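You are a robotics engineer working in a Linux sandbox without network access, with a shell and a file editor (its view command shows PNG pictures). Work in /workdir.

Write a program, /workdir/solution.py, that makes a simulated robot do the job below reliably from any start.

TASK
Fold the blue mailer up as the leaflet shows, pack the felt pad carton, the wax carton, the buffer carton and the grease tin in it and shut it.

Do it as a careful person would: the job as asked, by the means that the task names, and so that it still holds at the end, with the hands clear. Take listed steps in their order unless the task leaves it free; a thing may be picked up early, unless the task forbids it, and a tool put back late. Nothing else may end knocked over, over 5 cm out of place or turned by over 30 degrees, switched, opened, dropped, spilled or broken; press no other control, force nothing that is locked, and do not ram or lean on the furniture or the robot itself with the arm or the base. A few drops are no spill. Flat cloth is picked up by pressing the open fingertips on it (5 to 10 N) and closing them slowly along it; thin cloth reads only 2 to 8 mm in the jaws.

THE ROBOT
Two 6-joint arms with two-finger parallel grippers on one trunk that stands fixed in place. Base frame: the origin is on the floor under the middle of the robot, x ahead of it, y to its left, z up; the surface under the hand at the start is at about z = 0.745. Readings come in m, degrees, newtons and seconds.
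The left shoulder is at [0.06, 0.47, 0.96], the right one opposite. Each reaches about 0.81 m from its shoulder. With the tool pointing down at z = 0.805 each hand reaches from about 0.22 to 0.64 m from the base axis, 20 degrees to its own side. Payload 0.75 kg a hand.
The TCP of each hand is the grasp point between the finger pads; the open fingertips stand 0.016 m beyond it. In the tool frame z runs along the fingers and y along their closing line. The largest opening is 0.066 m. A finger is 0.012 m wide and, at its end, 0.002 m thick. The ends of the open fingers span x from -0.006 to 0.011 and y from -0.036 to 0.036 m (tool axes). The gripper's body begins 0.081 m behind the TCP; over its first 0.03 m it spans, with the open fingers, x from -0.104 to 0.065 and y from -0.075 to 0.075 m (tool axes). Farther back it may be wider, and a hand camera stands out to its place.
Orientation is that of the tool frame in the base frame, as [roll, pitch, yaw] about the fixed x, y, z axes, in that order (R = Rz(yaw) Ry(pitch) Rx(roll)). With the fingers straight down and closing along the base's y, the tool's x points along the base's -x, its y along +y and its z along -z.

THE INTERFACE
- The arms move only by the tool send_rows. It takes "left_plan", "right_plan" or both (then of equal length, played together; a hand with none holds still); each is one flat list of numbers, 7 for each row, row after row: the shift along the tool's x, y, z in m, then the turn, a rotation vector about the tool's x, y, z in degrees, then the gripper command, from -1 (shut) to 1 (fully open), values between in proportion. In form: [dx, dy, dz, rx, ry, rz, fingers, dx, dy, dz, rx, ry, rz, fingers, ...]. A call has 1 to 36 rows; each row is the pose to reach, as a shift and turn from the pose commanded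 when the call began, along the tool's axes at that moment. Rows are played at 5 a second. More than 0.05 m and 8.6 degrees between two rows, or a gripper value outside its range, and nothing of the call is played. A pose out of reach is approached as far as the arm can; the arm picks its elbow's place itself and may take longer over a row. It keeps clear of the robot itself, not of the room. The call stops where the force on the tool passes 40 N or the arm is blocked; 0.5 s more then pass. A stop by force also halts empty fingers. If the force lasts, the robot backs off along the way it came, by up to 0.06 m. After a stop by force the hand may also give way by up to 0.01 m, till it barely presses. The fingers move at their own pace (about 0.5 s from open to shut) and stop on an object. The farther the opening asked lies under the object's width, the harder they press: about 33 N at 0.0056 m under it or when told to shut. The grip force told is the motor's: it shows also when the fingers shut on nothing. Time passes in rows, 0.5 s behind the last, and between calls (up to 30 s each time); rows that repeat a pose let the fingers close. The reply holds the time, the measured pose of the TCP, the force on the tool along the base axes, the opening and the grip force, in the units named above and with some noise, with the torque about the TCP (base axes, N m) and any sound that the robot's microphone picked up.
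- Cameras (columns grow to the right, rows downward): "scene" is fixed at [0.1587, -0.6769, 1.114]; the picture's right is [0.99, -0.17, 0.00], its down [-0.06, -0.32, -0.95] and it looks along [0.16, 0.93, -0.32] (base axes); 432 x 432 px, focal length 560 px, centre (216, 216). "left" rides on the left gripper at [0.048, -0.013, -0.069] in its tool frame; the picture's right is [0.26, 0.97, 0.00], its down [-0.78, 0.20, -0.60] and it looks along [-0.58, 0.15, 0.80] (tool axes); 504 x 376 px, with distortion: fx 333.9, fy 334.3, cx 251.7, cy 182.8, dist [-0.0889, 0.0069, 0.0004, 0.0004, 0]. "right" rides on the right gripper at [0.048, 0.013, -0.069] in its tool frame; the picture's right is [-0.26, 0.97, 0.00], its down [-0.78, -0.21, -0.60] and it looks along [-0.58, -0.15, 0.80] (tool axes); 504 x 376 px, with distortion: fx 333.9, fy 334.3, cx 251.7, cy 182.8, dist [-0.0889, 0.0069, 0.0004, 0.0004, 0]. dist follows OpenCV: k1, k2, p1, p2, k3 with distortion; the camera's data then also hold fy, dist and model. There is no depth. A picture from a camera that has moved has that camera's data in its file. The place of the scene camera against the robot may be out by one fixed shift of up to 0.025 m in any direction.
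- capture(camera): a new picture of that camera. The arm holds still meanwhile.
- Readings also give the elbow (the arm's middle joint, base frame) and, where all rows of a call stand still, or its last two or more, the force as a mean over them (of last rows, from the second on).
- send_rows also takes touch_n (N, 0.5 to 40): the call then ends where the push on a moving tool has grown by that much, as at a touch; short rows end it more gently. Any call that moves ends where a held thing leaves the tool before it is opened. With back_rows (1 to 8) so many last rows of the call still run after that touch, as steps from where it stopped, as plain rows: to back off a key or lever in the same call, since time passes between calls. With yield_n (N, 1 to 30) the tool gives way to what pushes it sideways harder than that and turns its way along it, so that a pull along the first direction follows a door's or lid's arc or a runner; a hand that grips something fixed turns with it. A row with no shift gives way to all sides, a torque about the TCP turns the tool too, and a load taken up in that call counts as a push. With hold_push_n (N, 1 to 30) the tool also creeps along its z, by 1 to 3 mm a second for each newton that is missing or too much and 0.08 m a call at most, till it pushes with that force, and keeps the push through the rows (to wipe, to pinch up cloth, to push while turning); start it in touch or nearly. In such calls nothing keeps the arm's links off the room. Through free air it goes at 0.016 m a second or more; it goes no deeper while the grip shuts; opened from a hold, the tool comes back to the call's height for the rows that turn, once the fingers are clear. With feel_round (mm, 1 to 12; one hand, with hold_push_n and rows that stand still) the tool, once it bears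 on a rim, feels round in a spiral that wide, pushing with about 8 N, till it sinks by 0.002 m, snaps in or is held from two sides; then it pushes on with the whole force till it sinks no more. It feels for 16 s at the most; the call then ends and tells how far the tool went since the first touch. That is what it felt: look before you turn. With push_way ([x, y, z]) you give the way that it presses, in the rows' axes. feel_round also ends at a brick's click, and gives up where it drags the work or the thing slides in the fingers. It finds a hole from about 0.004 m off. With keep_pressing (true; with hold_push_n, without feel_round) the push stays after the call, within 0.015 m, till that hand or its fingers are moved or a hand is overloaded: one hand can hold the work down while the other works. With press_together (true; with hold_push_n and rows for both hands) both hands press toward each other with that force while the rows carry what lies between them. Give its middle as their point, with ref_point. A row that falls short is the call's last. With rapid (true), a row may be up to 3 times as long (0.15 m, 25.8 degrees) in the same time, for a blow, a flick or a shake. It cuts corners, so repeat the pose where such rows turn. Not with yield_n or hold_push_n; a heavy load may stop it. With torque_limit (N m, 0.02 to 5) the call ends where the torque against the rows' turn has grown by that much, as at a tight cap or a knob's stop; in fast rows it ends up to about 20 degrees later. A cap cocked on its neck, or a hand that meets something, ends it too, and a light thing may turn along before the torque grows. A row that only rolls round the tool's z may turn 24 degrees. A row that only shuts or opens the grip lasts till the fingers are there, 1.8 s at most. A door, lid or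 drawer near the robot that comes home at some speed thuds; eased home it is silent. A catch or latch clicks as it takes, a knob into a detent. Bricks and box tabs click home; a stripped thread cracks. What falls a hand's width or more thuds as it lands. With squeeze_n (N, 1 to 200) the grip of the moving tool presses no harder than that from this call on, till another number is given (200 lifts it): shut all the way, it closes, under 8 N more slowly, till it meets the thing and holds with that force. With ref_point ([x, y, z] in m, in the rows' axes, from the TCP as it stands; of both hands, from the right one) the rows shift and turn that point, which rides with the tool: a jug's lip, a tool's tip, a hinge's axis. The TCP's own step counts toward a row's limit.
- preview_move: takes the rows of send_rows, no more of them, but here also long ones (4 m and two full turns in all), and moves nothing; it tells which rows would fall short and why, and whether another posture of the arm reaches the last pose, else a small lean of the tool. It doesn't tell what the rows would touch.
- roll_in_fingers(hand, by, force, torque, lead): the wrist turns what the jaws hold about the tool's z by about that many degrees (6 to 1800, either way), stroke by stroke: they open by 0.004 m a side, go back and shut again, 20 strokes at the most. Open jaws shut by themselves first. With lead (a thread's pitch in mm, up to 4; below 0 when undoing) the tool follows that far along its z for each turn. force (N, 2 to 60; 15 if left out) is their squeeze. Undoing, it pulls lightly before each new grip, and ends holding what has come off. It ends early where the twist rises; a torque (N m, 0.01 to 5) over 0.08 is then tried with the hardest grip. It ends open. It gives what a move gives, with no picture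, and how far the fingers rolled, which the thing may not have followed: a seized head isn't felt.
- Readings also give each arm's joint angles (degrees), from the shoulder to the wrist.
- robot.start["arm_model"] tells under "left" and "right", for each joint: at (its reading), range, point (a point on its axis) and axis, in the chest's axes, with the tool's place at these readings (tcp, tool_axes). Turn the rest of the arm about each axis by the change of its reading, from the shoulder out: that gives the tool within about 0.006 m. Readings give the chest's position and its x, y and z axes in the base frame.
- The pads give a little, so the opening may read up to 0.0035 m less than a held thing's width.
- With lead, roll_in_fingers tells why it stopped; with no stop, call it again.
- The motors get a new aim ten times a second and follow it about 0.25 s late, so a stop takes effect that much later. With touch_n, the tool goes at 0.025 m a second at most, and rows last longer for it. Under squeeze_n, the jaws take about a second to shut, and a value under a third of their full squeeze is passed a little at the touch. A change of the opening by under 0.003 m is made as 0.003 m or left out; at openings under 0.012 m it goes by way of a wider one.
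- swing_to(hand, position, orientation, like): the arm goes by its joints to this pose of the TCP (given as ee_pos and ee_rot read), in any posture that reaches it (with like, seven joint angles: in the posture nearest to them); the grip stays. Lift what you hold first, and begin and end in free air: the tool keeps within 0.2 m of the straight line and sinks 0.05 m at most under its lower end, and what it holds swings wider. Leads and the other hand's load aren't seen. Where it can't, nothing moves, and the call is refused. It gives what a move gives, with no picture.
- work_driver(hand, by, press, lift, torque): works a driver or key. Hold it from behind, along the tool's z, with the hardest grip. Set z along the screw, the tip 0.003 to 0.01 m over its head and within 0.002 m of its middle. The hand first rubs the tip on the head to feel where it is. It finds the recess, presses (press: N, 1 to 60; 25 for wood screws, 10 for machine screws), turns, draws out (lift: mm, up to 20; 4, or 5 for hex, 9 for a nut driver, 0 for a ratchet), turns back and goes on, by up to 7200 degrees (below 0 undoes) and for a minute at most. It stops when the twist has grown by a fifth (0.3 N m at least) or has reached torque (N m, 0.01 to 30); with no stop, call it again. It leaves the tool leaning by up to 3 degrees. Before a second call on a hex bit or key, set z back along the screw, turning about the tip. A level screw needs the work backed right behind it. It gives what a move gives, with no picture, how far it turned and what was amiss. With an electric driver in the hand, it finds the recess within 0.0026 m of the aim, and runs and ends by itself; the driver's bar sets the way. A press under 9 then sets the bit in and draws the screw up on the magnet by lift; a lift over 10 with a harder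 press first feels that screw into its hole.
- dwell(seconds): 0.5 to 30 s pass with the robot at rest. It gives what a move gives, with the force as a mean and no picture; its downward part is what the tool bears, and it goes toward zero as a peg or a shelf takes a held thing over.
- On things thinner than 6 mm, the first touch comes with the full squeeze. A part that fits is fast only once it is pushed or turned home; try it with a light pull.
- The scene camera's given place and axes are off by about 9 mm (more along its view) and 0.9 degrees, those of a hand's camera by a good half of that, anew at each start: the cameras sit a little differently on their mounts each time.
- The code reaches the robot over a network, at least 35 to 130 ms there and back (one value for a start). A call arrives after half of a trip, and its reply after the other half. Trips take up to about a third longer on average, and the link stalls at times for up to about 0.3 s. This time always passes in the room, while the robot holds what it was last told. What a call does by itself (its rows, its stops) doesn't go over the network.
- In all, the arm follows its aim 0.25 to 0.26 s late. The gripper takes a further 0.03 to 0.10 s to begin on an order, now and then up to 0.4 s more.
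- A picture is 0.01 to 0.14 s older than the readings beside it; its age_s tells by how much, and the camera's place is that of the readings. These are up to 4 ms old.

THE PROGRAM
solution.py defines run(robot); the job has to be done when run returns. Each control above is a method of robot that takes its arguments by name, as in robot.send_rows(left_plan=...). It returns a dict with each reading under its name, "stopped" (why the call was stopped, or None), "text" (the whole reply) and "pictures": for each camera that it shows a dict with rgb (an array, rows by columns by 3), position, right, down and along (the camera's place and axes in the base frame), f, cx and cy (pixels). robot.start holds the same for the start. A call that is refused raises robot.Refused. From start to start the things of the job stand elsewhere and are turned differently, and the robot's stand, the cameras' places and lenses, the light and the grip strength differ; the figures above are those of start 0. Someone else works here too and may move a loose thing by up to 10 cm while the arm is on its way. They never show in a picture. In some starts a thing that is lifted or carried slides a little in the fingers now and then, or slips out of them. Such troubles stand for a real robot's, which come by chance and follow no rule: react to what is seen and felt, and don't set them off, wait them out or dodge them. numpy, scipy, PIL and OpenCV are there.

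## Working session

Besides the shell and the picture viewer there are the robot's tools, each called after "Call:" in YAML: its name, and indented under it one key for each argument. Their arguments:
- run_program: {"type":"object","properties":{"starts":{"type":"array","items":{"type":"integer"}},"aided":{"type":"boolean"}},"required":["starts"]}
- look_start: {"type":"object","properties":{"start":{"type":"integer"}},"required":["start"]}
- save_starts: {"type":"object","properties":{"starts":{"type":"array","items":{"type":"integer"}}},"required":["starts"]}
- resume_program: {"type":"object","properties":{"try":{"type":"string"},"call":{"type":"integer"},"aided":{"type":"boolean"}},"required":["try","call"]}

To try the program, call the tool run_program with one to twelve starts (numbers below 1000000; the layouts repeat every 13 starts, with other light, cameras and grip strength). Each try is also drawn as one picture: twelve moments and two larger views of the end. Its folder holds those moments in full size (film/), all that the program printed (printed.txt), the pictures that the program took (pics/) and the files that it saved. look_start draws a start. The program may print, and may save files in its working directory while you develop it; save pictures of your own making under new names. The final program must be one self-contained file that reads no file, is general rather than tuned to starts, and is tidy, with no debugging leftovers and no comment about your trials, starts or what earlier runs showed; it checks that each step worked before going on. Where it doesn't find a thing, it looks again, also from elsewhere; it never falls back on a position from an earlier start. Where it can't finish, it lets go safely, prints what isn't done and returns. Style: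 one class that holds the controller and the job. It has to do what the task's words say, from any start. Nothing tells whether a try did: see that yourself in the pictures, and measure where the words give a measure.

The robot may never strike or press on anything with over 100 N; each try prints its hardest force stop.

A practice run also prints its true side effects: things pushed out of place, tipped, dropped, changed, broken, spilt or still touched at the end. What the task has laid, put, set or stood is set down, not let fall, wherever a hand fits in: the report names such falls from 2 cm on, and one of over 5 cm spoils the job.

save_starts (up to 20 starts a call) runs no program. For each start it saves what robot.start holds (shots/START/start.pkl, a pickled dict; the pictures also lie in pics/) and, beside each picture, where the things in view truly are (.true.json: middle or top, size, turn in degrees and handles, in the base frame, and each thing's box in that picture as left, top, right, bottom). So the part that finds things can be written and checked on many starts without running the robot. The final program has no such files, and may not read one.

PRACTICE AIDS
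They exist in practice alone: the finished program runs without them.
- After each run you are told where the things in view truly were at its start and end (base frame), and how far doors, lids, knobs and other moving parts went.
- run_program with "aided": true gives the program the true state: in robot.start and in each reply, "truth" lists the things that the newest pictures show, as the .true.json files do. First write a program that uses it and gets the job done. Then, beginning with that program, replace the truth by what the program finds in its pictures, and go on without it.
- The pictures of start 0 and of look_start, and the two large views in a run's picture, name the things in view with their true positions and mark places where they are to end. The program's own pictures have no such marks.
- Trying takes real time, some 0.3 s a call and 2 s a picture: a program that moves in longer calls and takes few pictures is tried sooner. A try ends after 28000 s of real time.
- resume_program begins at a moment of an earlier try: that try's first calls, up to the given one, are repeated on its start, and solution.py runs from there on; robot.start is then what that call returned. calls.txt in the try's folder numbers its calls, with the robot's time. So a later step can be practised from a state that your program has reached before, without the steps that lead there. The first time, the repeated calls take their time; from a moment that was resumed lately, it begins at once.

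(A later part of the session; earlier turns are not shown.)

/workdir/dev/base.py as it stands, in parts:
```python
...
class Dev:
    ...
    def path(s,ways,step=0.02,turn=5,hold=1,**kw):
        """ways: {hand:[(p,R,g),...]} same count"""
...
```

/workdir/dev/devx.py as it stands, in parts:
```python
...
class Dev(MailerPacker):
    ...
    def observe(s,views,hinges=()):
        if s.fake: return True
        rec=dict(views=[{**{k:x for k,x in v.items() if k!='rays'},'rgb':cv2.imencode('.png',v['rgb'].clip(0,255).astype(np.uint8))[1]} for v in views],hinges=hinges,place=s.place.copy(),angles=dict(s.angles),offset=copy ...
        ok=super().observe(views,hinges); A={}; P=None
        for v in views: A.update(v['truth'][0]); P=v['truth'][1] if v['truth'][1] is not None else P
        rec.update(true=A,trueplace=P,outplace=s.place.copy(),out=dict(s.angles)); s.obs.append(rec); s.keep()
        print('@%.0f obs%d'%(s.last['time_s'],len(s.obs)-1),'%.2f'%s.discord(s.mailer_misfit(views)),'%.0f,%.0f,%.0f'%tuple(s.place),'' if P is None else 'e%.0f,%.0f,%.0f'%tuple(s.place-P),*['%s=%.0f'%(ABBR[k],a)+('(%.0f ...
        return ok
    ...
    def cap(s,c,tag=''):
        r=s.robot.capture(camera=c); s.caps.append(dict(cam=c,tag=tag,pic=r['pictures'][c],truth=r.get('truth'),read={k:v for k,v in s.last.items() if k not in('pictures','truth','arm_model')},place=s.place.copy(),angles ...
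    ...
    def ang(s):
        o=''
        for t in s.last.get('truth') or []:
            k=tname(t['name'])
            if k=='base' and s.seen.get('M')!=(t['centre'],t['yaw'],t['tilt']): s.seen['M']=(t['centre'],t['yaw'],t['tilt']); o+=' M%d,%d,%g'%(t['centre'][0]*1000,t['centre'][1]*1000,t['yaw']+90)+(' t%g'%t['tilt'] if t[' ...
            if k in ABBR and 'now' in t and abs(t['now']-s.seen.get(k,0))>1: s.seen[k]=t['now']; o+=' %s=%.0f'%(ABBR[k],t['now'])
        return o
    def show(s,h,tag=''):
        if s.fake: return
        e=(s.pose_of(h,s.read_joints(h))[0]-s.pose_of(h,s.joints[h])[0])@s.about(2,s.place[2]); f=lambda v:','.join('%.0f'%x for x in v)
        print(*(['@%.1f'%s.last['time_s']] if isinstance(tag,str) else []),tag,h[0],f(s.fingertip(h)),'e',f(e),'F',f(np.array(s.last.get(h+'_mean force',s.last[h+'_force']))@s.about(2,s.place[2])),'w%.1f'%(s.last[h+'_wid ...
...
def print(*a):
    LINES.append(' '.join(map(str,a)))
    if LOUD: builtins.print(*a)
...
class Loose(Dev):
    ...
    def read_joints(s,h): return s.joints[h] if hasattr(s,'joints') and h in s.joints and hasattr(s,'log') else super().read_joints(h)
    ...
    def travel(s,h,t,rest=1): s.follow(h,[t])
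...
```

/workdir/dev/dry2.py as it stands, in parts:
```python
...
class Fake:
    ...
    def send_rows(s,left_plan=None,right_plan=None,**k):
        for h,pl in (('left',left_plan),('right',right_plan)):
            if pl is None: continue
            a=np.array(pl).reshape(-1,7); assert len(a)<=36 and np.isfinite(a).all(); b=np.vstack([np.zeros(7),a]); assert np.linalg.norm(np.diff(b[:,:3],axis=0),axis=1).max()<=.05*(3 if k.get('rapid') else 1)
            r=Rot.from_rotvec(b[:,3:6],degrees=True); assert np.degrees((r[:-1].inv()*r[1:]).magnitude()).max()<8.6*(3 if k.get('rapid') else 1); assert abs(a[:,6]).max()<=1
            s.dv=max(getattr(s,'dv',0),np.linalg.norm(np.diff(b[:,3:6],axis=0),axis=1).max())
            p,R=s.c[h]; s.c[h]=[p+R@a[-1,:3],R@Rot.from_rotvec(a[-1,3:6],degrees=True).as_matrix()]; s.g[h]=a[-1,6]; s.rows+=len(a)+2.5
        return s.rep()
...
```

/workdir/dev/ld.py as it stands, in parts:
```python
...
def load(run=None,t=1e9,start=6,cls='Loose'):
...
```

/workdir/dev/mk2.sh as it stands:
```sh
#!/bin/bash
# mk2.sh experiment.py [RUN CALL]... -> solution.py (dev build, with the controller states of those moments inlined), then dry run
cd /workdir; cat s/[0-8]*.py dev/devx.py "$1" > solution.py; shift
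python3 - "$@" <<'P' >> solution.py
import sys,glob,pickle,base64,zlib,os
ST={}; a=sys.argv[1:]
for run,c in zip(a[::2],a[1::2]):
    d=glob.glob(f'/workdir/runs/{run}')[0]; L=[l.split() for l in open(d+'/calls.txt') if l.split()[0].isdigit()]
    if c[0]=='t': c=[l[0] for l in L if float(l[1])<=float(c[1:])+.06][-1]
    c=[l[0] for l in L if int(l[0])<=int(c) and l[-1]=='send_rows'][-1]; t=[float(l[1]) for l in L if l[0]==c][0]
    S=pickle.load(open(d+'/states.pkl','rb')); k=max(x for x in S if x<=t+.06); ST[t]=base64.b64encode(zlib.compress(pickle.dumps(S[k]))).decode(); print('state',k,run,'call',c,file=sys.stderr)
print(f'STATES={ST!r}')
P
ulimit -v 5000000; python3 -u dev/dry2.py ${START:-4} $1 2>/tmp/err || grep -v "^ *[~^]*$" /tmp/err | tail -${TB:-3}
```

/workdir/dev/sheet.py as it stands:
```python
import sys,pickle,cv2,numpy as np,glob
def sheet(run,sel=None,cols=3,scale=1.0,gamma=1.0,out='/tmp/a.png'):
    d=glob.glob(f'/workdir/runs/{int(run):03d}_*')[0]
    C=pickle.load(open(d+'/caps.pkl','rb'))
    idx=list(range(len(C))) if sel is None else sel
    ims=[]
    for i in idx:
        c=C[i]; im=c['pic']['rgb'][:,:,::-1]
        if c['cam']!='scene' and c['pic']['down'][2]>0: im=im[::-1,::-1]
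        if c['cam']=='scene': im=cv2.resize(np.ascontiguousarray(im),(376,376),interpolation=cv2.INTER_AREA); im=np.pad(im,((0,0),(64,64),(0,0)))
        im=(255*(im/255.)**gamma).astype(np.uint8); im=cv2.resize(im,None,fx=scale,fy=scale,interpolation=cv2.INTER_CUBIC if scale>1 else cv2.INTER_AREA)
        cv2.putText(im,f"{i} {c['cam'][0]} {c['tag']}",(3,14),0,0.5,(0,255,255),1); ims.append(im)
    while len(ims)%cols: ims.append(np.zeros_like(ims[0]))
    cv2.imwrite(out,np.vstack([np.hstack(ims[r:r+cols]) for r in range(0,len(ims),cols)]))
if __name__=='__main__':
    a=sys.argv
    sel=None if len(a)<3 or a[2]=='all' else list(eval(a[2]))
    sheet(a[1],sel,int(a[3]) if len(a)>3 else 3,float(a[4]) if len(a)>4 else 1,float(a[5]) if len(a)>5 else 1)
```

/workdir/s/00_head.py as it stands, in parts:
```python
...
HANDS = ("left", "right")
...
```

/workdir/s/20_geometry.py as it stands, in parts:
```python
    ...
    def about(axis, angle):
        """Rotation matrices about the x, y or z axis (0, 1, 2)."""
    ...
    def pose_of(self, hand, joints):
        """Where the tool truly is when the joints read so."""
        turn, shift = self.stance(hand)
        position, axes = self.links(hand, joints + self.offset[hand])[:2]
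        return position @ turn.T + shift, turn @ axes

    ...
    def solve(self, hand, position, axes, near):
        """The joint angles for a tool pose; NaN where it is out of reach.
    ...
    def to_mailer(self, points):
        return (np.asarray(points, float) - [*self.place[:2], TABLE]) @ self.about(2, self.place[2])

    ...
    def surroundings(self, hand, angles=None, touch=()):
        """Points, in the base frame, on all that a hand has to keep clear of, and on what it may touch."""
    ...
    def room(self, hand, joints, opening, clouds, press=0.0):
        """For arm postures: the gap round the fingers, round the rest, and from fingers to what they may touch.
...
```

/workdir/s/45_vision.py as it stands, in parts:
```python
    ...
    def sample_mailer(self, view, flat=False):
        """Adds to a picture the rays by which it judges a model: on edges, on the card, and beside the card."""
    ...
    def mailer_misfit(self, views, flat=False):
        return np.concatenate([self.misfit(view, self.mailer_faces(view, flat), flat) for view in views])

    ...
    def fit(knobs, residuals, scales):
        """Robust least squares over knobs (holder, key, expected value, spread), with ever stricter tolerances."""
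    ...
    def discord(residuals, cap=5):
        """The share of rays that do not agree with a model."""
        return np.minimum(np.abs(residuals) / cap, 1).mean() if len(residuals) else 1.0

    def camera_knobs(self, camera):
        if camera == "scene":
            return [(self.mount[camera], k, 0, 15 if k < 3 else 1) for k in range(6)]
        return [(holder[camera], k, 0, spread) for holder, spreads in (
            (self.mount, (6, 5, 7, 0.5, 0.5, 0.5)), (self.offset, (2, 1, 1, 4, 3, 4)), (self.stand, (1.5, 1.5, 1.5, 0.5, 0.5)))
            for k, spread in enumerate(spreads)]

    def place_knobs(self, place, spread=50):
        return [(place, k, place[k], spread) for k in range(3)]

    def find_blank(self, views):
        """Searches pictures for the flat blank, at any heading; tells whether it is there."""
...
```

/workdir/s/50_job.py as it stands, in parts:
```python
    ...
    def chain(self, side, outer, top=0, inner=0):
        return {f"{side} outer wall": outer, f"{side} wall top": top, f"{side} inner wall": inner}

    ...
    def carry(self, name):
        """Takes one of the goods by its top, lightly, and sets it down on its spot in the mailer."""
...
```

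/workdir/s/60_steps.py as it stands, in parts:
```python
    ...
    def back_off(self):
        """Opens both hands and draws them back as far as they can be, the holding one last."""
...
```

```bash
cd /workdir && cat > dev/rb.py <<'E'
"""Rebuilds views and the calibration of a clean run from its pictures."""
import sys,glob,os,json,cv2,pickle,numpy as np,copy
sys.path.insert(0,'/workdir/dev'); from ld import load
def pics(run):
    d=f'/workdir/runs/{run}'; T=[(int(l.split()[0]),float(l.split()[1])) for l in open(d+'/calls.txt') if l.split()[-1]=='capture']
    P=[p for p in sorted(glob.glob(d+'/pics/*.png'),key=lambda p:int(os.path.basename(p).split('_')[0])) if not os.path.basename(p).startswith('000')]
    return [(n,t,os.path.basename(p)[:-4].split('_')[1],p) for p,(n,t) in zip(P,T)]
def view(s,G,pic,wrist=1):
    n,t,c,p=pic; D=json.load(open(p[:-3]+'json')); D['rgb']=cv2.imread(p)[:,:,::-1]
    v=G['MailerPacker'].view(s,c,D); v['t']=t; v['n']=n
    if c!='scene':
        u,_,w=np.linalg.svd(np.c_[D['right'],D['down'],D['along']]); R=u@w@s.eye[c][1].T; o=np.array(D['position'])*1000-R@s.eye[c][0]
        v['pose']=s.eye[c]; v['both']={k:s.solve(c,o,R,k) for k in (1,-1)}; v['joints']=v['both'][wrist]
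    return v
def best_wrist(s,v,flat):
    if v['joints'] is not None:
        v['joints']=min(v['both'].values(),key=lambda q:s.discord(s.mailer_misfit([{**v,'joints':q}],flat),15))
    return v
def rebuild(run,ref):
    s,G=load(ref,1e9); s.balance={}; P=pics(run); C=''.join(p[2][0] for p in P); s.bearings=[]
    for k in s.angles: s.angles[k]=0.
    s.locked=set(); ref_cal=copy.deepcopy((s.offset,s.stand,s.mount)); allv=[]; places=[]
    for pat in ('sllllsrrrrs','slllllllsrrrrrrrs'):
        i=C.rindex(pat); V=[s.sample_mailer(view(s,G,p),True) for p in P[i:i+len(pat)]]
        s.find_blank([V[0],V[-1]]); place=s.place.copy(); s.fit(s.place_knobs(place),lambda:s.mailer_misfit([{**v,'place':place} for v in V[::len(V)//2]],True),(8,4,2,1))
        for v in V: v['place']=place; best_wrist(s,v,True)
        allv+=V; places.append(place)
    knobs=[k for p in places for k in s.place_knobs(p)]+[k for c in s.mount for k in s.camera_knobs(c)]
    s.fit(knobs,lambda:s.mailer_misfit(allv,True),(30,15,8,4,2,1.5,1,1,1,1))
    print(*['%s%.0f'%(v['camera'][0]+('-' if v['joints'] is not None and v['joints'][4]<0 else ''),100*s.discord(s.mailer_misfit([v],True))) for v in allv],places)
    for h in ('left','right'): print(h,s.offset[h],s.stand[h],'| ref',ref_cal[0][h],ref_cal[1][h])
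    return s,G,P
E
cat > /tmp/t.py <<'E'
import sys; sys.path.insert(0,'/workdir/dev'); from rb import *
s,G,P=rebuild('120_start41','121_start41'); M=G['MailerPacker']
r,_=load('121_start41',1385); s.angles=dict(r.angles); s.locked=r.locked; s.place=np.array([410,70,-20.]); s.angles['flap']=0
times=sorted({round(p[1]/2) for p in P if p[1]>1640})
groups=[]
for p in P:
    if p[1]>1640:
        if groups and p[1]-groups[-1][-1][1]<1: groups[-1].append(p)
        else: groups.append([p])
for g in groups:
    if g[0][1]>1700: s.angles['flap']=75
    if g[0][1]>1750: s.angles['right wing']=80
    V=[best_wrist(s,s.sample_mailer(view(s,G,p)),False) for p in g]
    M.observe(s,V,['lid','right wing'] if g[0][1]>1750 else ['lid','flap'] if g[0][1]>1700 else [])
    print(g[0][1],[v['camera'][0]+('-' if v['joints'] is not None and v['joints'][4]<0 else '') for v in V],s.place,*['%s %.0f'%(k,s.angles[k]) for k in('back wall','lid','flap','right wing')],'%.2f'%s.discord(s.mailer_misfit(V)))
pickle.dump((s.offset,s.stand,s.mount),open('/tmp/cal41.pkl','wb'))
E
time python3 /tmp/t.py
```

```text
s2 l5 l3 l3 l4 s2 r4 r4 r3 r3 s2 s3 l4 l4 l2 l4 l3 l-4 l-4 s3 r5 r5 r-4 r-4 r-4 r-6 r-5 s3 [array([315.6, 229. ,  18.8]), array([317.7, 165.7,   5.2])]
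left [-1.4 -0.2 -0.4  3.1  1.   1.5] [ 0.4  0.9 -0.1 -0.2  0.4] | ref [-1.4 -0.3 -0.3  3.1  1.   1.4] [ 0.3  1.1  0.1 -0.2  0.4]
right [ 0.4 -0.4  0.2  0.  -1.8 -3.2] [-0.2 -0.8  0.5 -0.1  0.3] | ref [ 0.4 -0.4  0.2 -0.  -1.8 -3.3] [-0.1 -1.   0.3 -0.1  0.3]
1648.1 ['s', 'l', 'r'] [409.1  68.  -20.7] back wall 90 lid -1 flap 0 right wing 0 0.19
1662.7 ['s', 'r'] [409.4  68.9 -20.9] back wall 91 lid -1 flap -0 right wing 0 0.17
1670.6 ['s', 'r'] [410.1  69.7 -21. ] back wall 91 lid -1 flap -0 right wing 0 0.19
1711.5 ['s', 'r'] [409.5  67.3 -20.6] back wall 91 lid -0 flap 78 right wing 0 0.15
1754.1 ['s', 'r-'] [419.9  75.4 -16.5] back wall 91 lid 1 flap 76 right wing 53 0.10
1794.0 ['s', 'r-'] [422.5  77.5 -15.9] back wall 90 lid 2 flap 76 right wing 65 0.08
1834.5 ['s', 'r-'] [424.6  79.7 -15.6] back wall 90 lid 1 flap 76 right wing 77 0.07
real	0m19.654s
user	0m20.670s
sys	0m0.184s
```

```bash
cd /workdir && python3 - <<'E'
import glob,re
for d in sorted(glob.glob('runs/119*')+glob.glob('runs/120*')):
    L=[l.split() for l in open(d+'/calls.txt')]; T=[float(l[1]) for l in L]; K=''.join(l[3][1] for l in L)  # a=capture e=send w=swing
    D=[0]+[b-a for a,b in zip(T,T[1:])]
    for i in range(len(L)-6):
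        if 600<T[i]<1300 and K[i:i+6] in('aeeeee',) and .7<D[i+3]<1.15 and 4.3<D[i+4]<6.5 and 1.4<D[i+2]<2.6: print(d[5:],L[i][0],T[i],['%.1f'%x for x in D[i+1:i+8]],K[i:i+9])
E
cat > /tmp/t.py <<'E'
import sys; sys.path.insert(0,'/workdir/dev'); from rb import *
s,G,P=rebuild('120_start51','121_start51'); M=G['MailerPacker']
r,_=load('121_start51',745); s.angles=dict(r.angles); s.place=r.place.copy(); print(r.place,{k:round(v) for k,v in r.angles.items()})
groups=[]
for p in P:
    if 770<p[1]<800:
        if groups and p[1]-groups[-1][-1][1]<1: groups[-1].append(p)
        else: groups.append([p])
for g in groups:
    if g[0][1]>795: s.angles['back wall']=85
    V=[best_wrist(s,s.sample_mailer(view(s,G,p)),False) for p in g]
    M.observe(s,V,[])
    print(g[0][1],[v['camera'][0]+('-' if v['joints'] is not None and v['joints'][4]<0 else '') for v in V],s.place,*['%s %.0f'%(G['ABBR'][k],a) for k,a in s.angles.items() if abs(a)>2],'%.2f'%s.discord(s.mailer_misfit(V)))
pickle.dump((s.offset,s.stand,s.mount,s.place,s.angles),open('/tmp/cal51.pkl','wb'))
E
python3 /tmp/t.py; awk '/^== 8 /{p=1} /upright/{p=0} p' runs/121_start51/trace.txt | cut -c1-150
```

```text
120_start41 414 814.0 ['3.5', '2.0', '1.1', '5.2', '1.7', '0.9', '1.4'] aeeeeeeee
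120_start41 507 962.0 ['4.3', '2.0', '1.1', '5.2', '1.7', '0.8', '1.5'] aeeeeeeee
120_start51 435 799.3 ['3.3', '2.0', '0.9', '5.2', '6.1', '0.8', '1.4'] aeeeeewee
s2 l6 l6 l4 l5 s2 r4 r6 r4 r4 s2 s3 l4 l3 l6 l2 l-3 l-5 l-2 s3 r4 r3 r-5 r-4 r-3 r-4 r-2 s2 [array([435.9, 308.2,  18.5]), array([333.4, 159.5,   6.1])]
left [ 0.5 -0.2 -0.6  0.2 -1.2  2.4] [-0.1 -1.8  0.3 -0.   0.7] | ref [ 0.4 -0.3 -0.5  0.2 -1.1  2.3] [-0.2 -2.2  0.5 -0.   0.7]
right [-0.1  0.1 -0.3 -1.9  1.8  3.2] [ 0.3  1.8  0.1 -0.2  0.1] | ref [-0.1 -0.1 -0.3 -1.9  1.8  3.1] [ 0.3  2.2 -0.4 -0.2  0.2]
[377.9 124.8  27.4] {'base': 0, 'front wall': 81, 'back wall': 60, 'lid': 0, 'flap': 0, 'left front ear': 78, 'left back ear': 75, 'left wing': 0, 'left outer wall': 0, 'left wall top': 0, 'left inner wall': 0, 'right front ear': 91, 'right back ear': 74, 'right wing': 0, 'right outer wall': 43, 'right wall top': 59, 'right inner wall': -3}
776.8 ['s', 'r'] [376.1 130.3  27.9] fw 86 bw 60 lfe 79 lbe 74 rfe 91 rbe 74 row 43 rwt 58 riw -3 0.08
785.6 ['s', 'l', 'r'] [376.8 124.1  28.1] fw 81 bw 59 lfe 79 lbe 75 rfe 91 rbe 73 row 43 rwt 58 riw -3 0.12
791.6 ['s', 'r'] [377.1 125.1  28. ] fw 80 bw 59 lfe 77 lbe 74 rfe 91 rbe 73 row 43 rwt 58 riw -3 0.09
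799.2 ['s', 'r'] [380.9 128.2  29.4] fw 80 bw 86 lfe 78 lbe 73 rfe 90 rbe 73 row 39 rwt 57 riw -3 0.10
== 8 right side locked @711
@717 obs30 0.09 376,123,26 e2,-4,0
push_pane r q5 55 cost 239 gap 12 3 1 3 3 6 7 8 | 79/51/146 79/51/146 79/51/-169 79/51/-169 riw:f 3 rwt:f 3
@733 obs31 0.07 376,125,27 e3,-4,-0 row=43 rwt=61? riw=-2(1)
@742 obs32 0.10 378,125,27 e2,-5,-1 fw=81? lfe=78(83) rwt=59(54)
clamp_ear l q5 31 cost 38 gap 40 23 10 5 | -29/33/-164 -29/33/-164 -22/44/-172 -19/55/-178 lfe:b[ 33 -34 -58] 6 fw:b[ 41 -42 -70] 11
@750 obs33 0.09 378,126,27 e2,-4,-1 lfe=77(83)
@751.7 astride l 51,110,57 e -0,-2,1 F -2,5,3 w44.2  M376,130,28 lw=1 riw=1 fw=79
@753.3 pinch l 51,109,57 e 0,-2,1 F -2,5,3 w1.9  M376,128,28 lbe=72
```

```bash
cd /workdir && cat > dev/e70.py <<'E'
def exp(s):
    s.place=np.array([380.9,128.2,29.4]); s.angles.update(s.chain('right',90,60,100))
    for h in HANDS: s.joints[h]=s.read_joints(h)
    for c in('scene','right','left'): s.cap(c,'rolled'); print(s.ang())
    s.cap('scene'); s.show('right','rolled'); s.show('left','rolled')
    for k in range(3):
        s.last=s.robot.send_rows(right_plan=[0,0,0,0,0,0,-1],squeeze_n=200); s.show('right','pinch')
    for c in('right','left','scene'): s.cap(c,'pinched'); print(s.ang())
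    s.back_off(); s.cap('scene','backed'); print(s.ang())
E
START=12 dev/mk2.sh dev/e70.py 121_start51 t783.6 | tail -2
```

```text
DONE @1537
dry ok: robot 7 s, cpu 0.2 s, max rotvec step 0.8
state 783.6 121_start51 call 440
```

Call:
resume_program:
  try: "120_start51"
  call: 439
  aided: true

```text
start 51: the program ran to its end; ended at 827 s after 19 calls; force stops 0; side effects: spares kit was pushed out of place; picture: runs/122_start51/film.png
truly, at the start (base frame, m): blue mailer middle [0.431, 0.313, 0.746], turned -71.0 degrees; felt pad carton middle [0.464, -0.048, 0.763], turned 46.0 degrees; blue mailer inside top [0.435, 0.315, 0.748], turned -71.0 degrees; wax carton middle [0.513, -0.095, 0.763], turned 46.0 degrees; buffer carton middle [0.56, -0.141, 0.763], turned 46.0 degrees; grease tin middle [0.64, -0.159, 0.763], turned 46.0 degrees; blue mailer front wall middle [0.342, 0.283, 0.746], turned to 0.0 degrees (shut 90.0, open 0.0); blue mailer right outer wall middle [0.475, 0.185, 0.746], turned to 0.0 degrees (shut 90.0, open 0.0); blue mailer right front ear middle [0.385, 0.163, 0.746], turned to -0.0 degrees (shut 90.0, open 0.0); blue mailer back wall middle [0.52, 0.344, 0.746], turned to -0.0 degrees (shut 90.0, open 0.0); blue mailer right wall top middle [0.487, 0.151, 0.746], turned to 0.0 degrees (shut 90.0, open 0.0); blue mailer right back ear middle [0.56, 0.223, 0.746], turned to 0.0 degrees (shut 90.0, open 0.0); blue mailer right inner wall middle [0.499, 0.117, 0.746], turned to 0.0 degrees (shut 90.0, open 0.0); blue mailer left outer wall middle [0.387, 0.442, 0.746], turned to 0.0 degrees (shut 90.0, open 0.0); blue mailer left front ear middle [0.302, 0.404, 0.746], turned to -0.0 degrees (shut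 90.0, open 0.0); blue mailer left back ear middle [0.477, 0.464, 0.746], turned to 0.0 degrees (shut 90.0, open 0.0)
truly, at the end (base frame, m): blue mailer middle [0.382, 0.131, 0.746], turned -58.0 degrees; felt pad carton middle [0.426, -0.194, 0.763], turned 41.0 degrees; wax carton middle [0.471, -0.245, 0.763], turned 41.0 degrees; buffer carton middle [0.515, -0.294, 0.763], turned 41.0 degrees; grease tin middle [0.593, -0.318, 0.763], turned 42.0 degrees; blue mailer left front ear middle [0.292, 0.197, 0.783], turned to 82.9 degrees (shut 90.0, open 0.0); blue mailer right inner wall middle [0.443, 0.032, 0.818], turned to 67.8 degrees (shut 90.0, open 0.0); blue mailer left back ear middle [0.362, 0.249, 0.783], turned to 66.6 degrees (shut 90.0, open 0.0); blue mailer left outer wall middle [0.31, 0.247, 0.747], turned to 0.5 degrees (shut 90.0, open 0.0); blue mailer right front ear middle [0.4, 0.023, 0.783], turned to 86.3 degrees (shut 90.0, open 0.0); blue mailer left wall top middle [0.292, 0.277, 0.747], turned to 0.0 degrees (shut 90.0, open 0.0); blue mailer right wall top middle [0.458, 0.008, 0.801], turned to 34.9 degrees (shut 90.0, open 0.0); blue mailer left inner wall middle [0.273, 0.307, 0.747], turned to -0.0 degrees (shut 90.0, open 0.0); blue mailer left lid wing middle [0.403, 0.28, 0.867], turned to 1.2 degrees (shut 90.0, open 0.0); blue mailer right outer wall middle [0.447, 0.025, 0.772], turned to 51.3 degrees (shut 90.0, open 0.0); blue mailer right lid wing middle [0.526, 0.083, 0.867], turned to -1.2 degrees (shut 90.0, open 0.0)
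truly, parts that move: blue mailer front wall turns from 90 (shut) to 0 (open) degrees: 0 at the start, 0 to 148.3 on the way, 78.4 at the end; blue mailer right outer wall turns from 90 (shut) to 0 (open) degrees: 0 at the start, 0 to 91.4 on the way, 51.3 at the end; blue mailer right front ear turns from 90 (shut) to 0 (open) degrees: -0 at the start, -9.4 to 170.3 on the way, 86.3 at the end; blue mailer back wall turns from 90 (shut) to 0 (open) degrees: -0 at the start, -0 to 147.8 on the way, 74.3 at the end; blue mailer right wall top turns from 90 (shut) to 0 (open) degrees: 0 at the start, 0 to 113.8 on the way, 34.9 at the end; blue mailer right back ear turns from 90 (shut) to 0 (open) degrees: 0 at the start, -9.6 to 144.9 on the way, 128.7 at the end; blue mailer right inner wall turns from 90 (shut) to 0 (open) degrees: 0 at the start, -0.6 to 118.4 on the way, 67.8 at the end; blue mailer left outer wall turns from 90 (shut) to 0 (open) degrees: 0 at the start, 0 to 4.5 on the way, 0.5 at the end
DONE @827
```

```bash
cd /workdir; cut -c1-200 runs/122_start51/trace.txt; python3 dev/sheet.py 122 "[0,1,2,4,5,7]" 3 0.8 0.7
```

```text
 M383,133,32 riw=104 rwt=10 lbe=68 row=91 rfe=110 lfe=83 rbe=129 lw=1 rw=-3


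@810.7 rolled r -0,-82,57 e 0,0,0 F -19,-12,26 w43.8 
@810.7 rolled l 26,112,42 e 0,0,0 F -1,5,19 w2.2 
@816.6 pinch r -0,-85,57 e 0,-3,-0 F -18,-11,28 w39.0  riw=114 rwt=3 rfe=104
@817.3 pinch r 0,-86,57 e 0,-3,-0 F -18,-11,29 w38.1  M383,133,33 riw=115
@818.1 pinch r 1,-86,57 e 1,-4,-0 F -18,-11,29 w36.8  rwt=2 riw=116 rfe=103



 M382,131,32 riw=68 lbe=67 rfe=86 rwt=35 row=51 rw=-1
DONE @827
```

View /tmp/a.png

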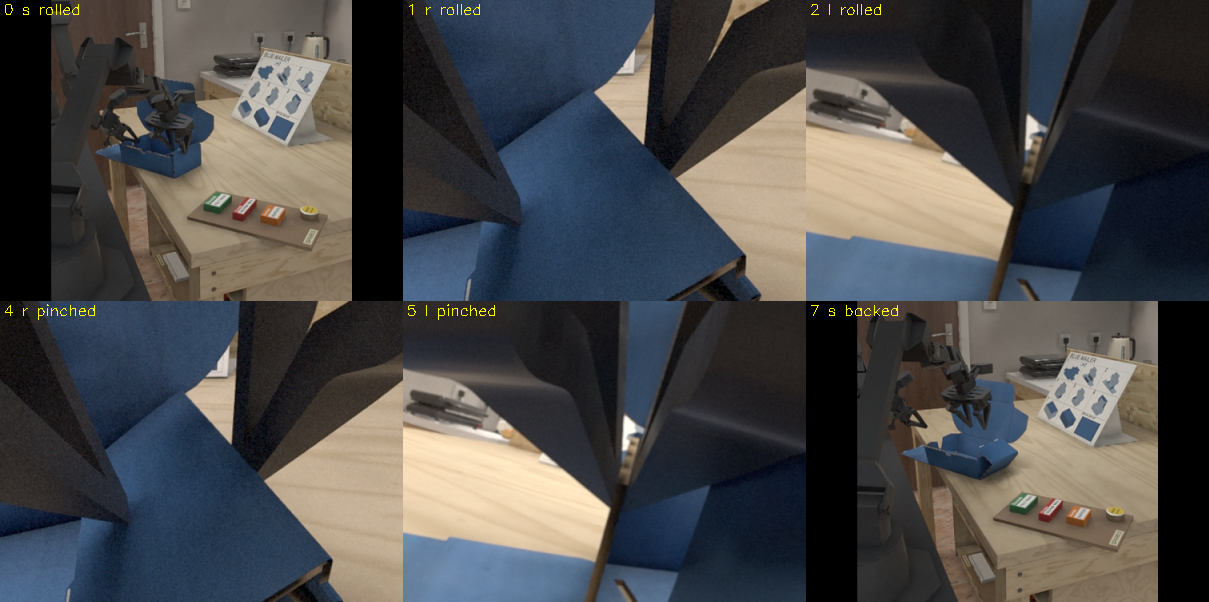

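```bash
cd /workdir && python3 - <<'E'
import pickle,cv2,numpy as np
C=pickle.load(open('runs/122_start51/caps.pkl','rb'))
for i,c in enumerate(C): print(i,c['cam'],[(t['name'][12:],t.get('now'),t['centre']) for t in c['truth'] if 'right back ear' in t['name']])
f=lambda im:cv2.resize((255*(im/255.)**.6).astype(np.uint8),None,fx=3,fy=3,interpolation=cv2.INTER_CUBIC)
cv2.imwrite('/tmp/a.png',np.hstack([f(C[i]['pic']['rgb'][120:270,50:250,::-1]) for i in (0,7)]))
E
```

```text
0 scene [('right back ear', 128.8, [0.46, 0.084, 0.777])]
1 right [('right back ear', 128.7, [0.46, 0.084, 0.777])]
2 left []
3 scene []
4 right []
5 left []
6 scene []
7 scene []
```

View /tmp/a.png

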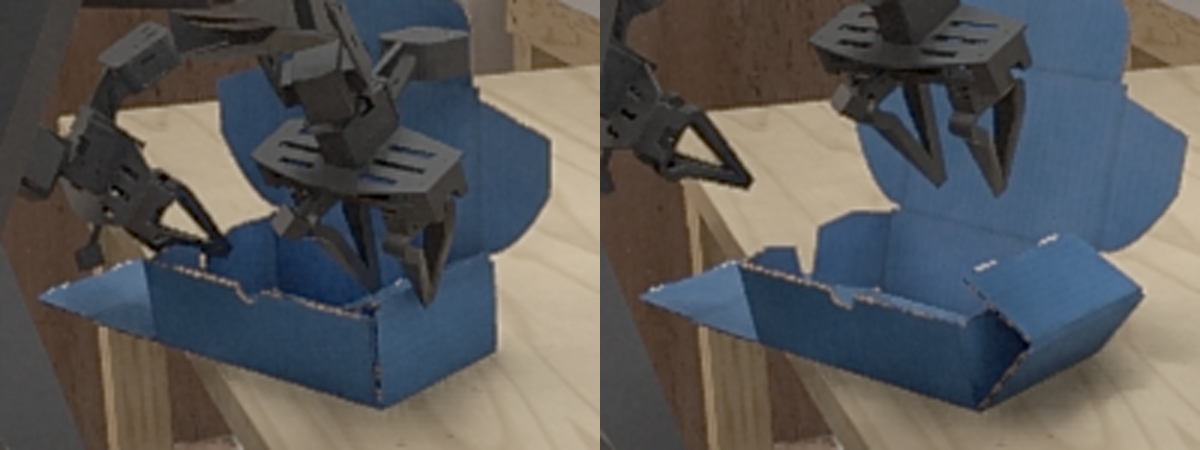

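```bash
cd /workdir && awk '$2>823 && $2<905 {printf "%s:%s:%s ",$1,$2,substr($4,1,2)}' runs/120_start41/calls.txt; echo; awk '/^== 8 /{p=1} /^== 9 /{p=0} p' runs/121_start41/trace.txt | tail -14 | cut -c1-120; cat > /tmp/t.py <<'E'
import sys; sys.path.insert(0,'/workdir/dev'); from rb import *
s,G=load('121_start41',1100); s.offset,s.stand,s.mount=pickle.load(open('/tmp/cal41.pkl','rb')); P=pics('120_start41'); M=G['MailerPacker']; s.place=np.array([360,33,13.])
groups=[]
for p in P:
    if 1300<p[1]<1600:
        if groups and p[1]-groups[-1][-1][1]<1: groups[-1].append(p)
        else: groups.append([p])
for g in groups:
    if g[0][2]!='scene': continue
    V=[best_wrist(s,s.sample_mailer(view(s,G,p)),False) for p in g]; old=s.place,s.angles
    M.observe(s,V,[])
    print(g[0][:2],[v['camera'][0]+('-' if v['joints'] is not None and v['joints'][4]<0 else '') for v in V],s.place,*['%s %.0f'%(k,s.angles[k]) for k in('back wall','lid')],'%.2f'%s.discord(s.mailer_misfit(V)))
    if len(V)==2: s.place,s.angles=old
E
python3 /tmp/t.py
```

```text
418:825.8:se 419:827.5:se 420:828.4:se 421:829.8:se 422:831.3:se 423:834.0:se 424:834.2:ca 425:834.4:ca 426:839.0:se 427:842.5:se 428:845.9:se 429:848.2:se 430:849.9:se 431:851.1:se 432:853.0:se 433:854.5:se 434:856.1:se 435:857.9:se 436:859.5:se 437:861.0:se 438:862.3:se 439:863.5:se 440:865.2:se 441:867.3:se 442:869.0:se 443:870.4:se 444:871.7:se 445:872.9:se 446:874.6:se 447:876.8:se 448:878.6:se 449:880.0:se 450:881.3:se 451:882.6:se 452:884.2:se 453:885.9:se 454:887.5:se 455:889.0:se 456:890.3:se 457:891.5:se 458:892.5:se 459:893.9:se 460:894.8:sw 461:895.7:sw 462:896.5:sw 463:898.0:se 464:899.8:se 465:900.6:sw 466:901.5:sw 467:903.2:se 468:904.8:se 
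3 r -11,-90,52 e 2,-6,1 F -5,-9,-1 w66.1  M385,127,30 rwt=72 row=90 rfe=98 riw=6 rbe=90
4 r -9,-86,46 e 3,-5,5 F -3,-7,3 w62.6  rwt=70 riw=27 rbe=98
5 r -7,-85,36 e 5,-6,4 F 4,-4,6 w57.0  M385,128,30 riw=51 rwt=68 rfe=94 rbe=90
6 r -9,-85,28 e 3,-4,4 F -7,-7,5 w50.4  riw=67 rwt=66 rfe=92
7 r -9,-89,22 e 3,-4,3 F -1,-4,5 w39.9  riw=81 row=88 rfe=89 rwt=67
8 r -10,-93,17 e 2,-4,1 F -13,-8,4 w29.7  riw=92
9 r -11,-96,14 e 1,-4,0 F -8,-6,5 w25.2  riw=98
@843.5 pinch r -8,-103,14 e 4,-12,0 F 2,-2,6 w8.8  M385,129,31 row=90 riw=111 rwt=69
@855 obs35 0.05 380,139,31 e1,2,1 rbe=76(90) rwt=60(69) riw=118(111)
clamp l q5 26 cost 14 gap 33 21 22 | -90/20/0 -90/20/0 -90/20/0
@863.9 pinch l -63,55,48 e -0,0,-0 F -1,4,3 w2.4  M379,138,30 riw=110 rwt=70 fw=87
@874.4 sq22 rock6 r -13,-99,13 e -2,0,-1 F -11,-7,6 w8.4  M378,137,29 riw=101 rwt=80 fw=89
@875.7 sq22 rock4 r -13,-99,13 e -2,0,-2 F -11,-7,9 w8.8  M378,138,29 heard: click, click
@885 obs36 0.05 380,142,30 e2,3,0 bw=88 row=90? rwt=81? riw=99?
(697, 1309.5) ['s', 'l'] [357.5  30.7  13.8] back wall 90 lid 0 0.16
(713, 1333.1) ['s', 'l', 'r'] [356.9  33.1  13.1] back wall 90 lid 0 0.15
(727, 1353.0) ['s', 'l'] [343.5 120.6  21.7] back wall 91 lid 0 0.18
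(757, 1394.8) ['s', 'l', 'r-'] [336.7 117.   20.1] back wall 90 lid 0 0.30
(762, 1401.5) ['s', 'r'] [343.6 125.3  25.4] back wall 90 lid 0 0.15
(768, 1409.1) ['s', 'r'] [340.8 124.9  26.4] back wall 90 lid 0 0.18
(775, 1418.4) ['s', 'r'] [358.6  36.7  13.6] back wall 89 lid 0 0.20
(782, 1429.1) ['s', 'l', 'r'] [357.3  37.2  15.9] back wall 90 lid 0 0.26
(796, 1449.3) ['s', 'l-'] [346.3 115.2  20.9] back wall 89 lid 0 0.20
(829, 1493.9) ['s', 'l', 'r'] [336.7 124.7  19.9] back wall 90 lid 0 0.13
(833, 1499.7) ['s', 'r'] [337.8 125.8  20. ] back wall 90 lid 0 0.15
(839, 1506.9) ['s', 'r'] [334.9 124.8  20.6] back wall 90 lid 0 0.14
(846, 1516.2) ['s', 'r'] [357.8  41.1  12.4] back wall 89 lid 0 0.21
(853, 1527.7) ['s', 'l', 'r'] [358.6  35.1  12.7] back wall 89 lid 0 0.19
(866, 1547.6) ['s', 'l'] [361.3  34.6  14.6] back wall 89 lid 0 0.12
(882, 1570.6) ['s', 'l', 'r'] [361.3  35.2  14.5] back wall 89 lid 0 0.14
(898, 1591.2) ['s', 'l'] [361.6  34.4  14.7] back wall 89 lid 0 0.11
```

```bash
cd /workdir && awk '($2>1290 && $2<1356) || ($2>1428 && $2<1452) || ($2>1527 && $2<1550) {printf "%s:%s:%s ",$1,$2,substr($4,1,2)}' runs/120_start41/calls.txt; python3 dev/tp.py 120_start41 1332 1354 slr 4 0.62
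```

```text
685:1290.8:se 686:1290.9:ca 687:1294.4:se 688:1295.5:se 689:1296.5:se 690:1297.6:se 691:1298.6:se 692:1298.8:ca 693:1300.8:se 694:1304.1:se 695:1305.8:se 696:1309.3:se 697:1309.5:ca 698:1309.7:ca 699:1312.4:se 700:1313.5:se 701:1314.5:se 702:1317.0:se 703:1318.4:se 704:1321.0:se 705:1322.5:se 706:1323.6:se 707:1323.7:ca 708:1326.2:se 709:1327.2:se 710:1327.4:ca 711:1329.0:se 712:1332.9:se 713:1333.1:ca 714:1333.2:ca 715:1333.4:ca 716:1335.8:se 717:1336.8:se 718:1337.0:ca 719:1340.5:se 720:1341.5:se 721:1342.6:se 722:1342.8:ca 723:1344.8:se 724:1348.1:se 725:1349.8:se 726:1352.9:se 727:1353.0:ca 728:1353.2:ca 729:1355.3:se 781:1429.0:se 782:1429.1:ca 783:1429.3:ca 784:1429.5:ca 785:1432.1:se 786:1433.1:se 787:1433.3:ca 788:1437.0:se 789:1438.0:se 790:1439.1:se 791:1439.2:ca 792:1441.3:se 793:1444.6:se 794:1446.3:se 795:1449.2:se 796:1449.3:ca 797:1449.5:ca 798:1451.1:se 852:1527.5:se 853:1527.7:ca 854:1528.0:ca 855:1528.2:ca 856:1531.6:se 857:1532.7:se 858:1532.8:ca 859:1536.5:se 860:1537.6:se 861:1537.7:ca 862:1539.8:se 863:1543.3:se 864:1545.0:se 865:1547.5:se 866:1547.6:ca 867:1547.8:ca 7
```

View /tmp/a.png

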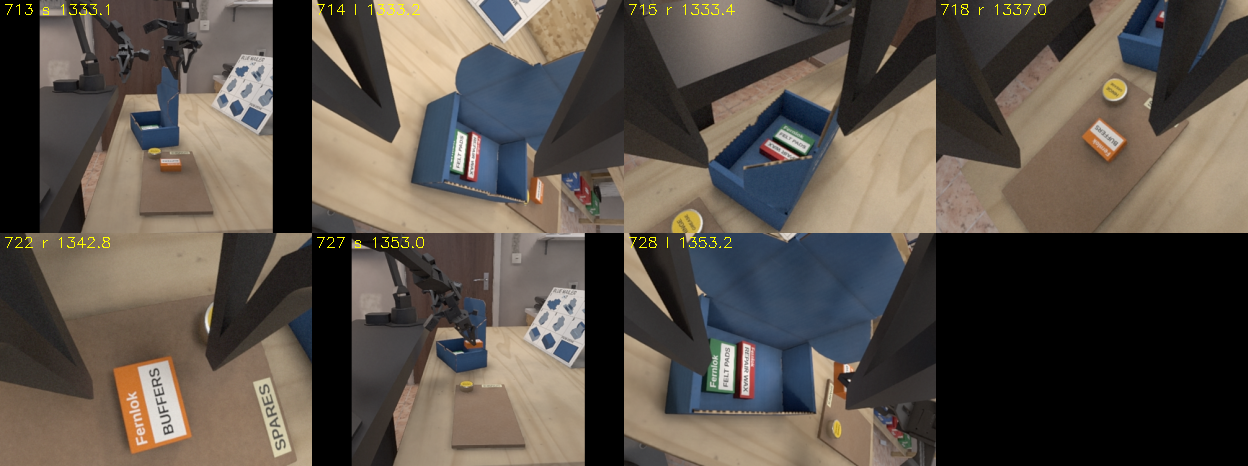

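```bash
cd /workdir && cat > /tmp/t.py <<'E'
import sys; sys.path.insert(0,'/workdir/dev'); from ld import *
import copy
from scipy.spatial import cKDTree
def trial(run,t,name,seed,loud=False):
    s,G=load(run,t); M=G['MailerPacker']; s.random=np.random.default_rng(seed); s.loud=False; out=[]
    def play(h,rows,rest=1,**k):
        if s.carried and len(rows)>1:
            J=np.array([s.joints[h]]+[r[0] for r in rows]); J=np.vstack([np.linspace(a,b,4) for a,b in zip(J,J[1:])])
            f,b,_=s.room(h,J,G['GOODS'][name][1],s.surroundings(h)); P,R=s.pose_of(h,J); L,W,_=G['GOODS'][name]
            box=np.array([(x,y,z) for x in np.linspace(-L/2,L/2,7) for y in(-W/2,0,W/2) for z in(6,24)])
            C=cKDTree(s.surroundings(h)[0]); c=np.array([C.query(p+box@r.T)[0].min() for p,r in zip(P,R)])
            out.append('n%d fing %.0f body %.0f carton %.0f q5 %.0f>%.0f'%(len(rows),f.min(),b.min(),c.min(),J[0,4],J[-1,4]))
            if loud:
                for q,p,r,a,bb,cc in list(zip(J,P,R,f,b,c))[::4]: print(q.round(),s.to_mailer(p).round(),(r[:,2]@s.about(2,s.place[2])).round(2),(r[:,0]@s.about(2,s.place[2])).round(2),'%.0f %.0f %.0f'%(a,bb,cc))
        if rows: s.joints[h],s.opening[h],s.force[h]=rows[-1]
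    s.play=play; s.travel=lambda h,t,rest=1:M.travel(s,h,t,rest); s.swing=lambda h,q:(out.append('SWING'),s.joints.__setitem__(h,q)); s.settle=lambda h:0
    s.approach=lambda h,t:s.travel(h,t); s.view=lambda *a:None
    s.carry(name); return out
if __name__=='__main__':
    for seed in range(5): print(trial('121_start41',1222,'buffer carton',seed,seed==0))
E
python3 /tmp/t.py
```

```text
[  45.   13.  118.  -32.   37. -108.] [ -23. -255.  119.] [ 0.4 -0.1 -0.9] [ 0.9 -0.2  0.4] 79 62 64
[  49.   14.  114.  -30.   40. -112.] [ -26. -227.  122.] [ 0.4 -0.1 -0.9] [ 0.9 -0.1  0.4] 60 55 61
[  53.   16.  111.  -29.   44. -116.] [ -31. -199.  125.] [ 0.4 -0.1 -0.9] [0.9 0.  0.4] 61 58 64
[  56.   18.  107.  -27.   47. -121.] [ -39. -171.  128.] [ 0.4 -0.1 -0.9] [0.9 0.1 0.4] 44 52 59
[  60.   19.  103.  -26.   50. -125.] [ -50. -143.  131.] [ 0.4 -0.1 -0.9] [0.9 0.2 0.3] 35 60 41
[  63.   21.  100.  -24.   54. -129.] [ -65. -116.  134.] [ 0.3 -0.1 -0.9] [0.9 0.3 0.3] 43 66 39
[  63.   23.   97.  -24.   54. -127.] [ -56. -107.  133.] [ 0.4 -0.1 -0.9] [0.9 0.3 0.3] 39 60 36
[  63.   26.   92.  -24.   54. -124.] [-39. -89. 131.] [ 0.4 -0.1 -0.9] [0.9 0.2 0.4] 32 48 30
[  63.   30.   87.  -24.   54. -121.] [-23. -73. 128.] [ 0.4 -0.  -0.9] [0.9 0.1 0.4] 34 35 29
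[  63.   33.   82.  -24.   54. -117.] [ -7. -58. 124.] [ 0.4 -0.  -0.9] [0.9 0.1 0.4] 30 24 30
['n10 fing 27 body 15 carton 18 q5 37>54']
['n10 fing 27 body 15 carton 18 q5 37>54']
['n10 fing 27 body 15 carton 18 q5 37>54']
['n9 fing 24 body 15 carton 18 q5 37>54']
['n10 fing 26 body 15 carton 18 q5 37>54']
```

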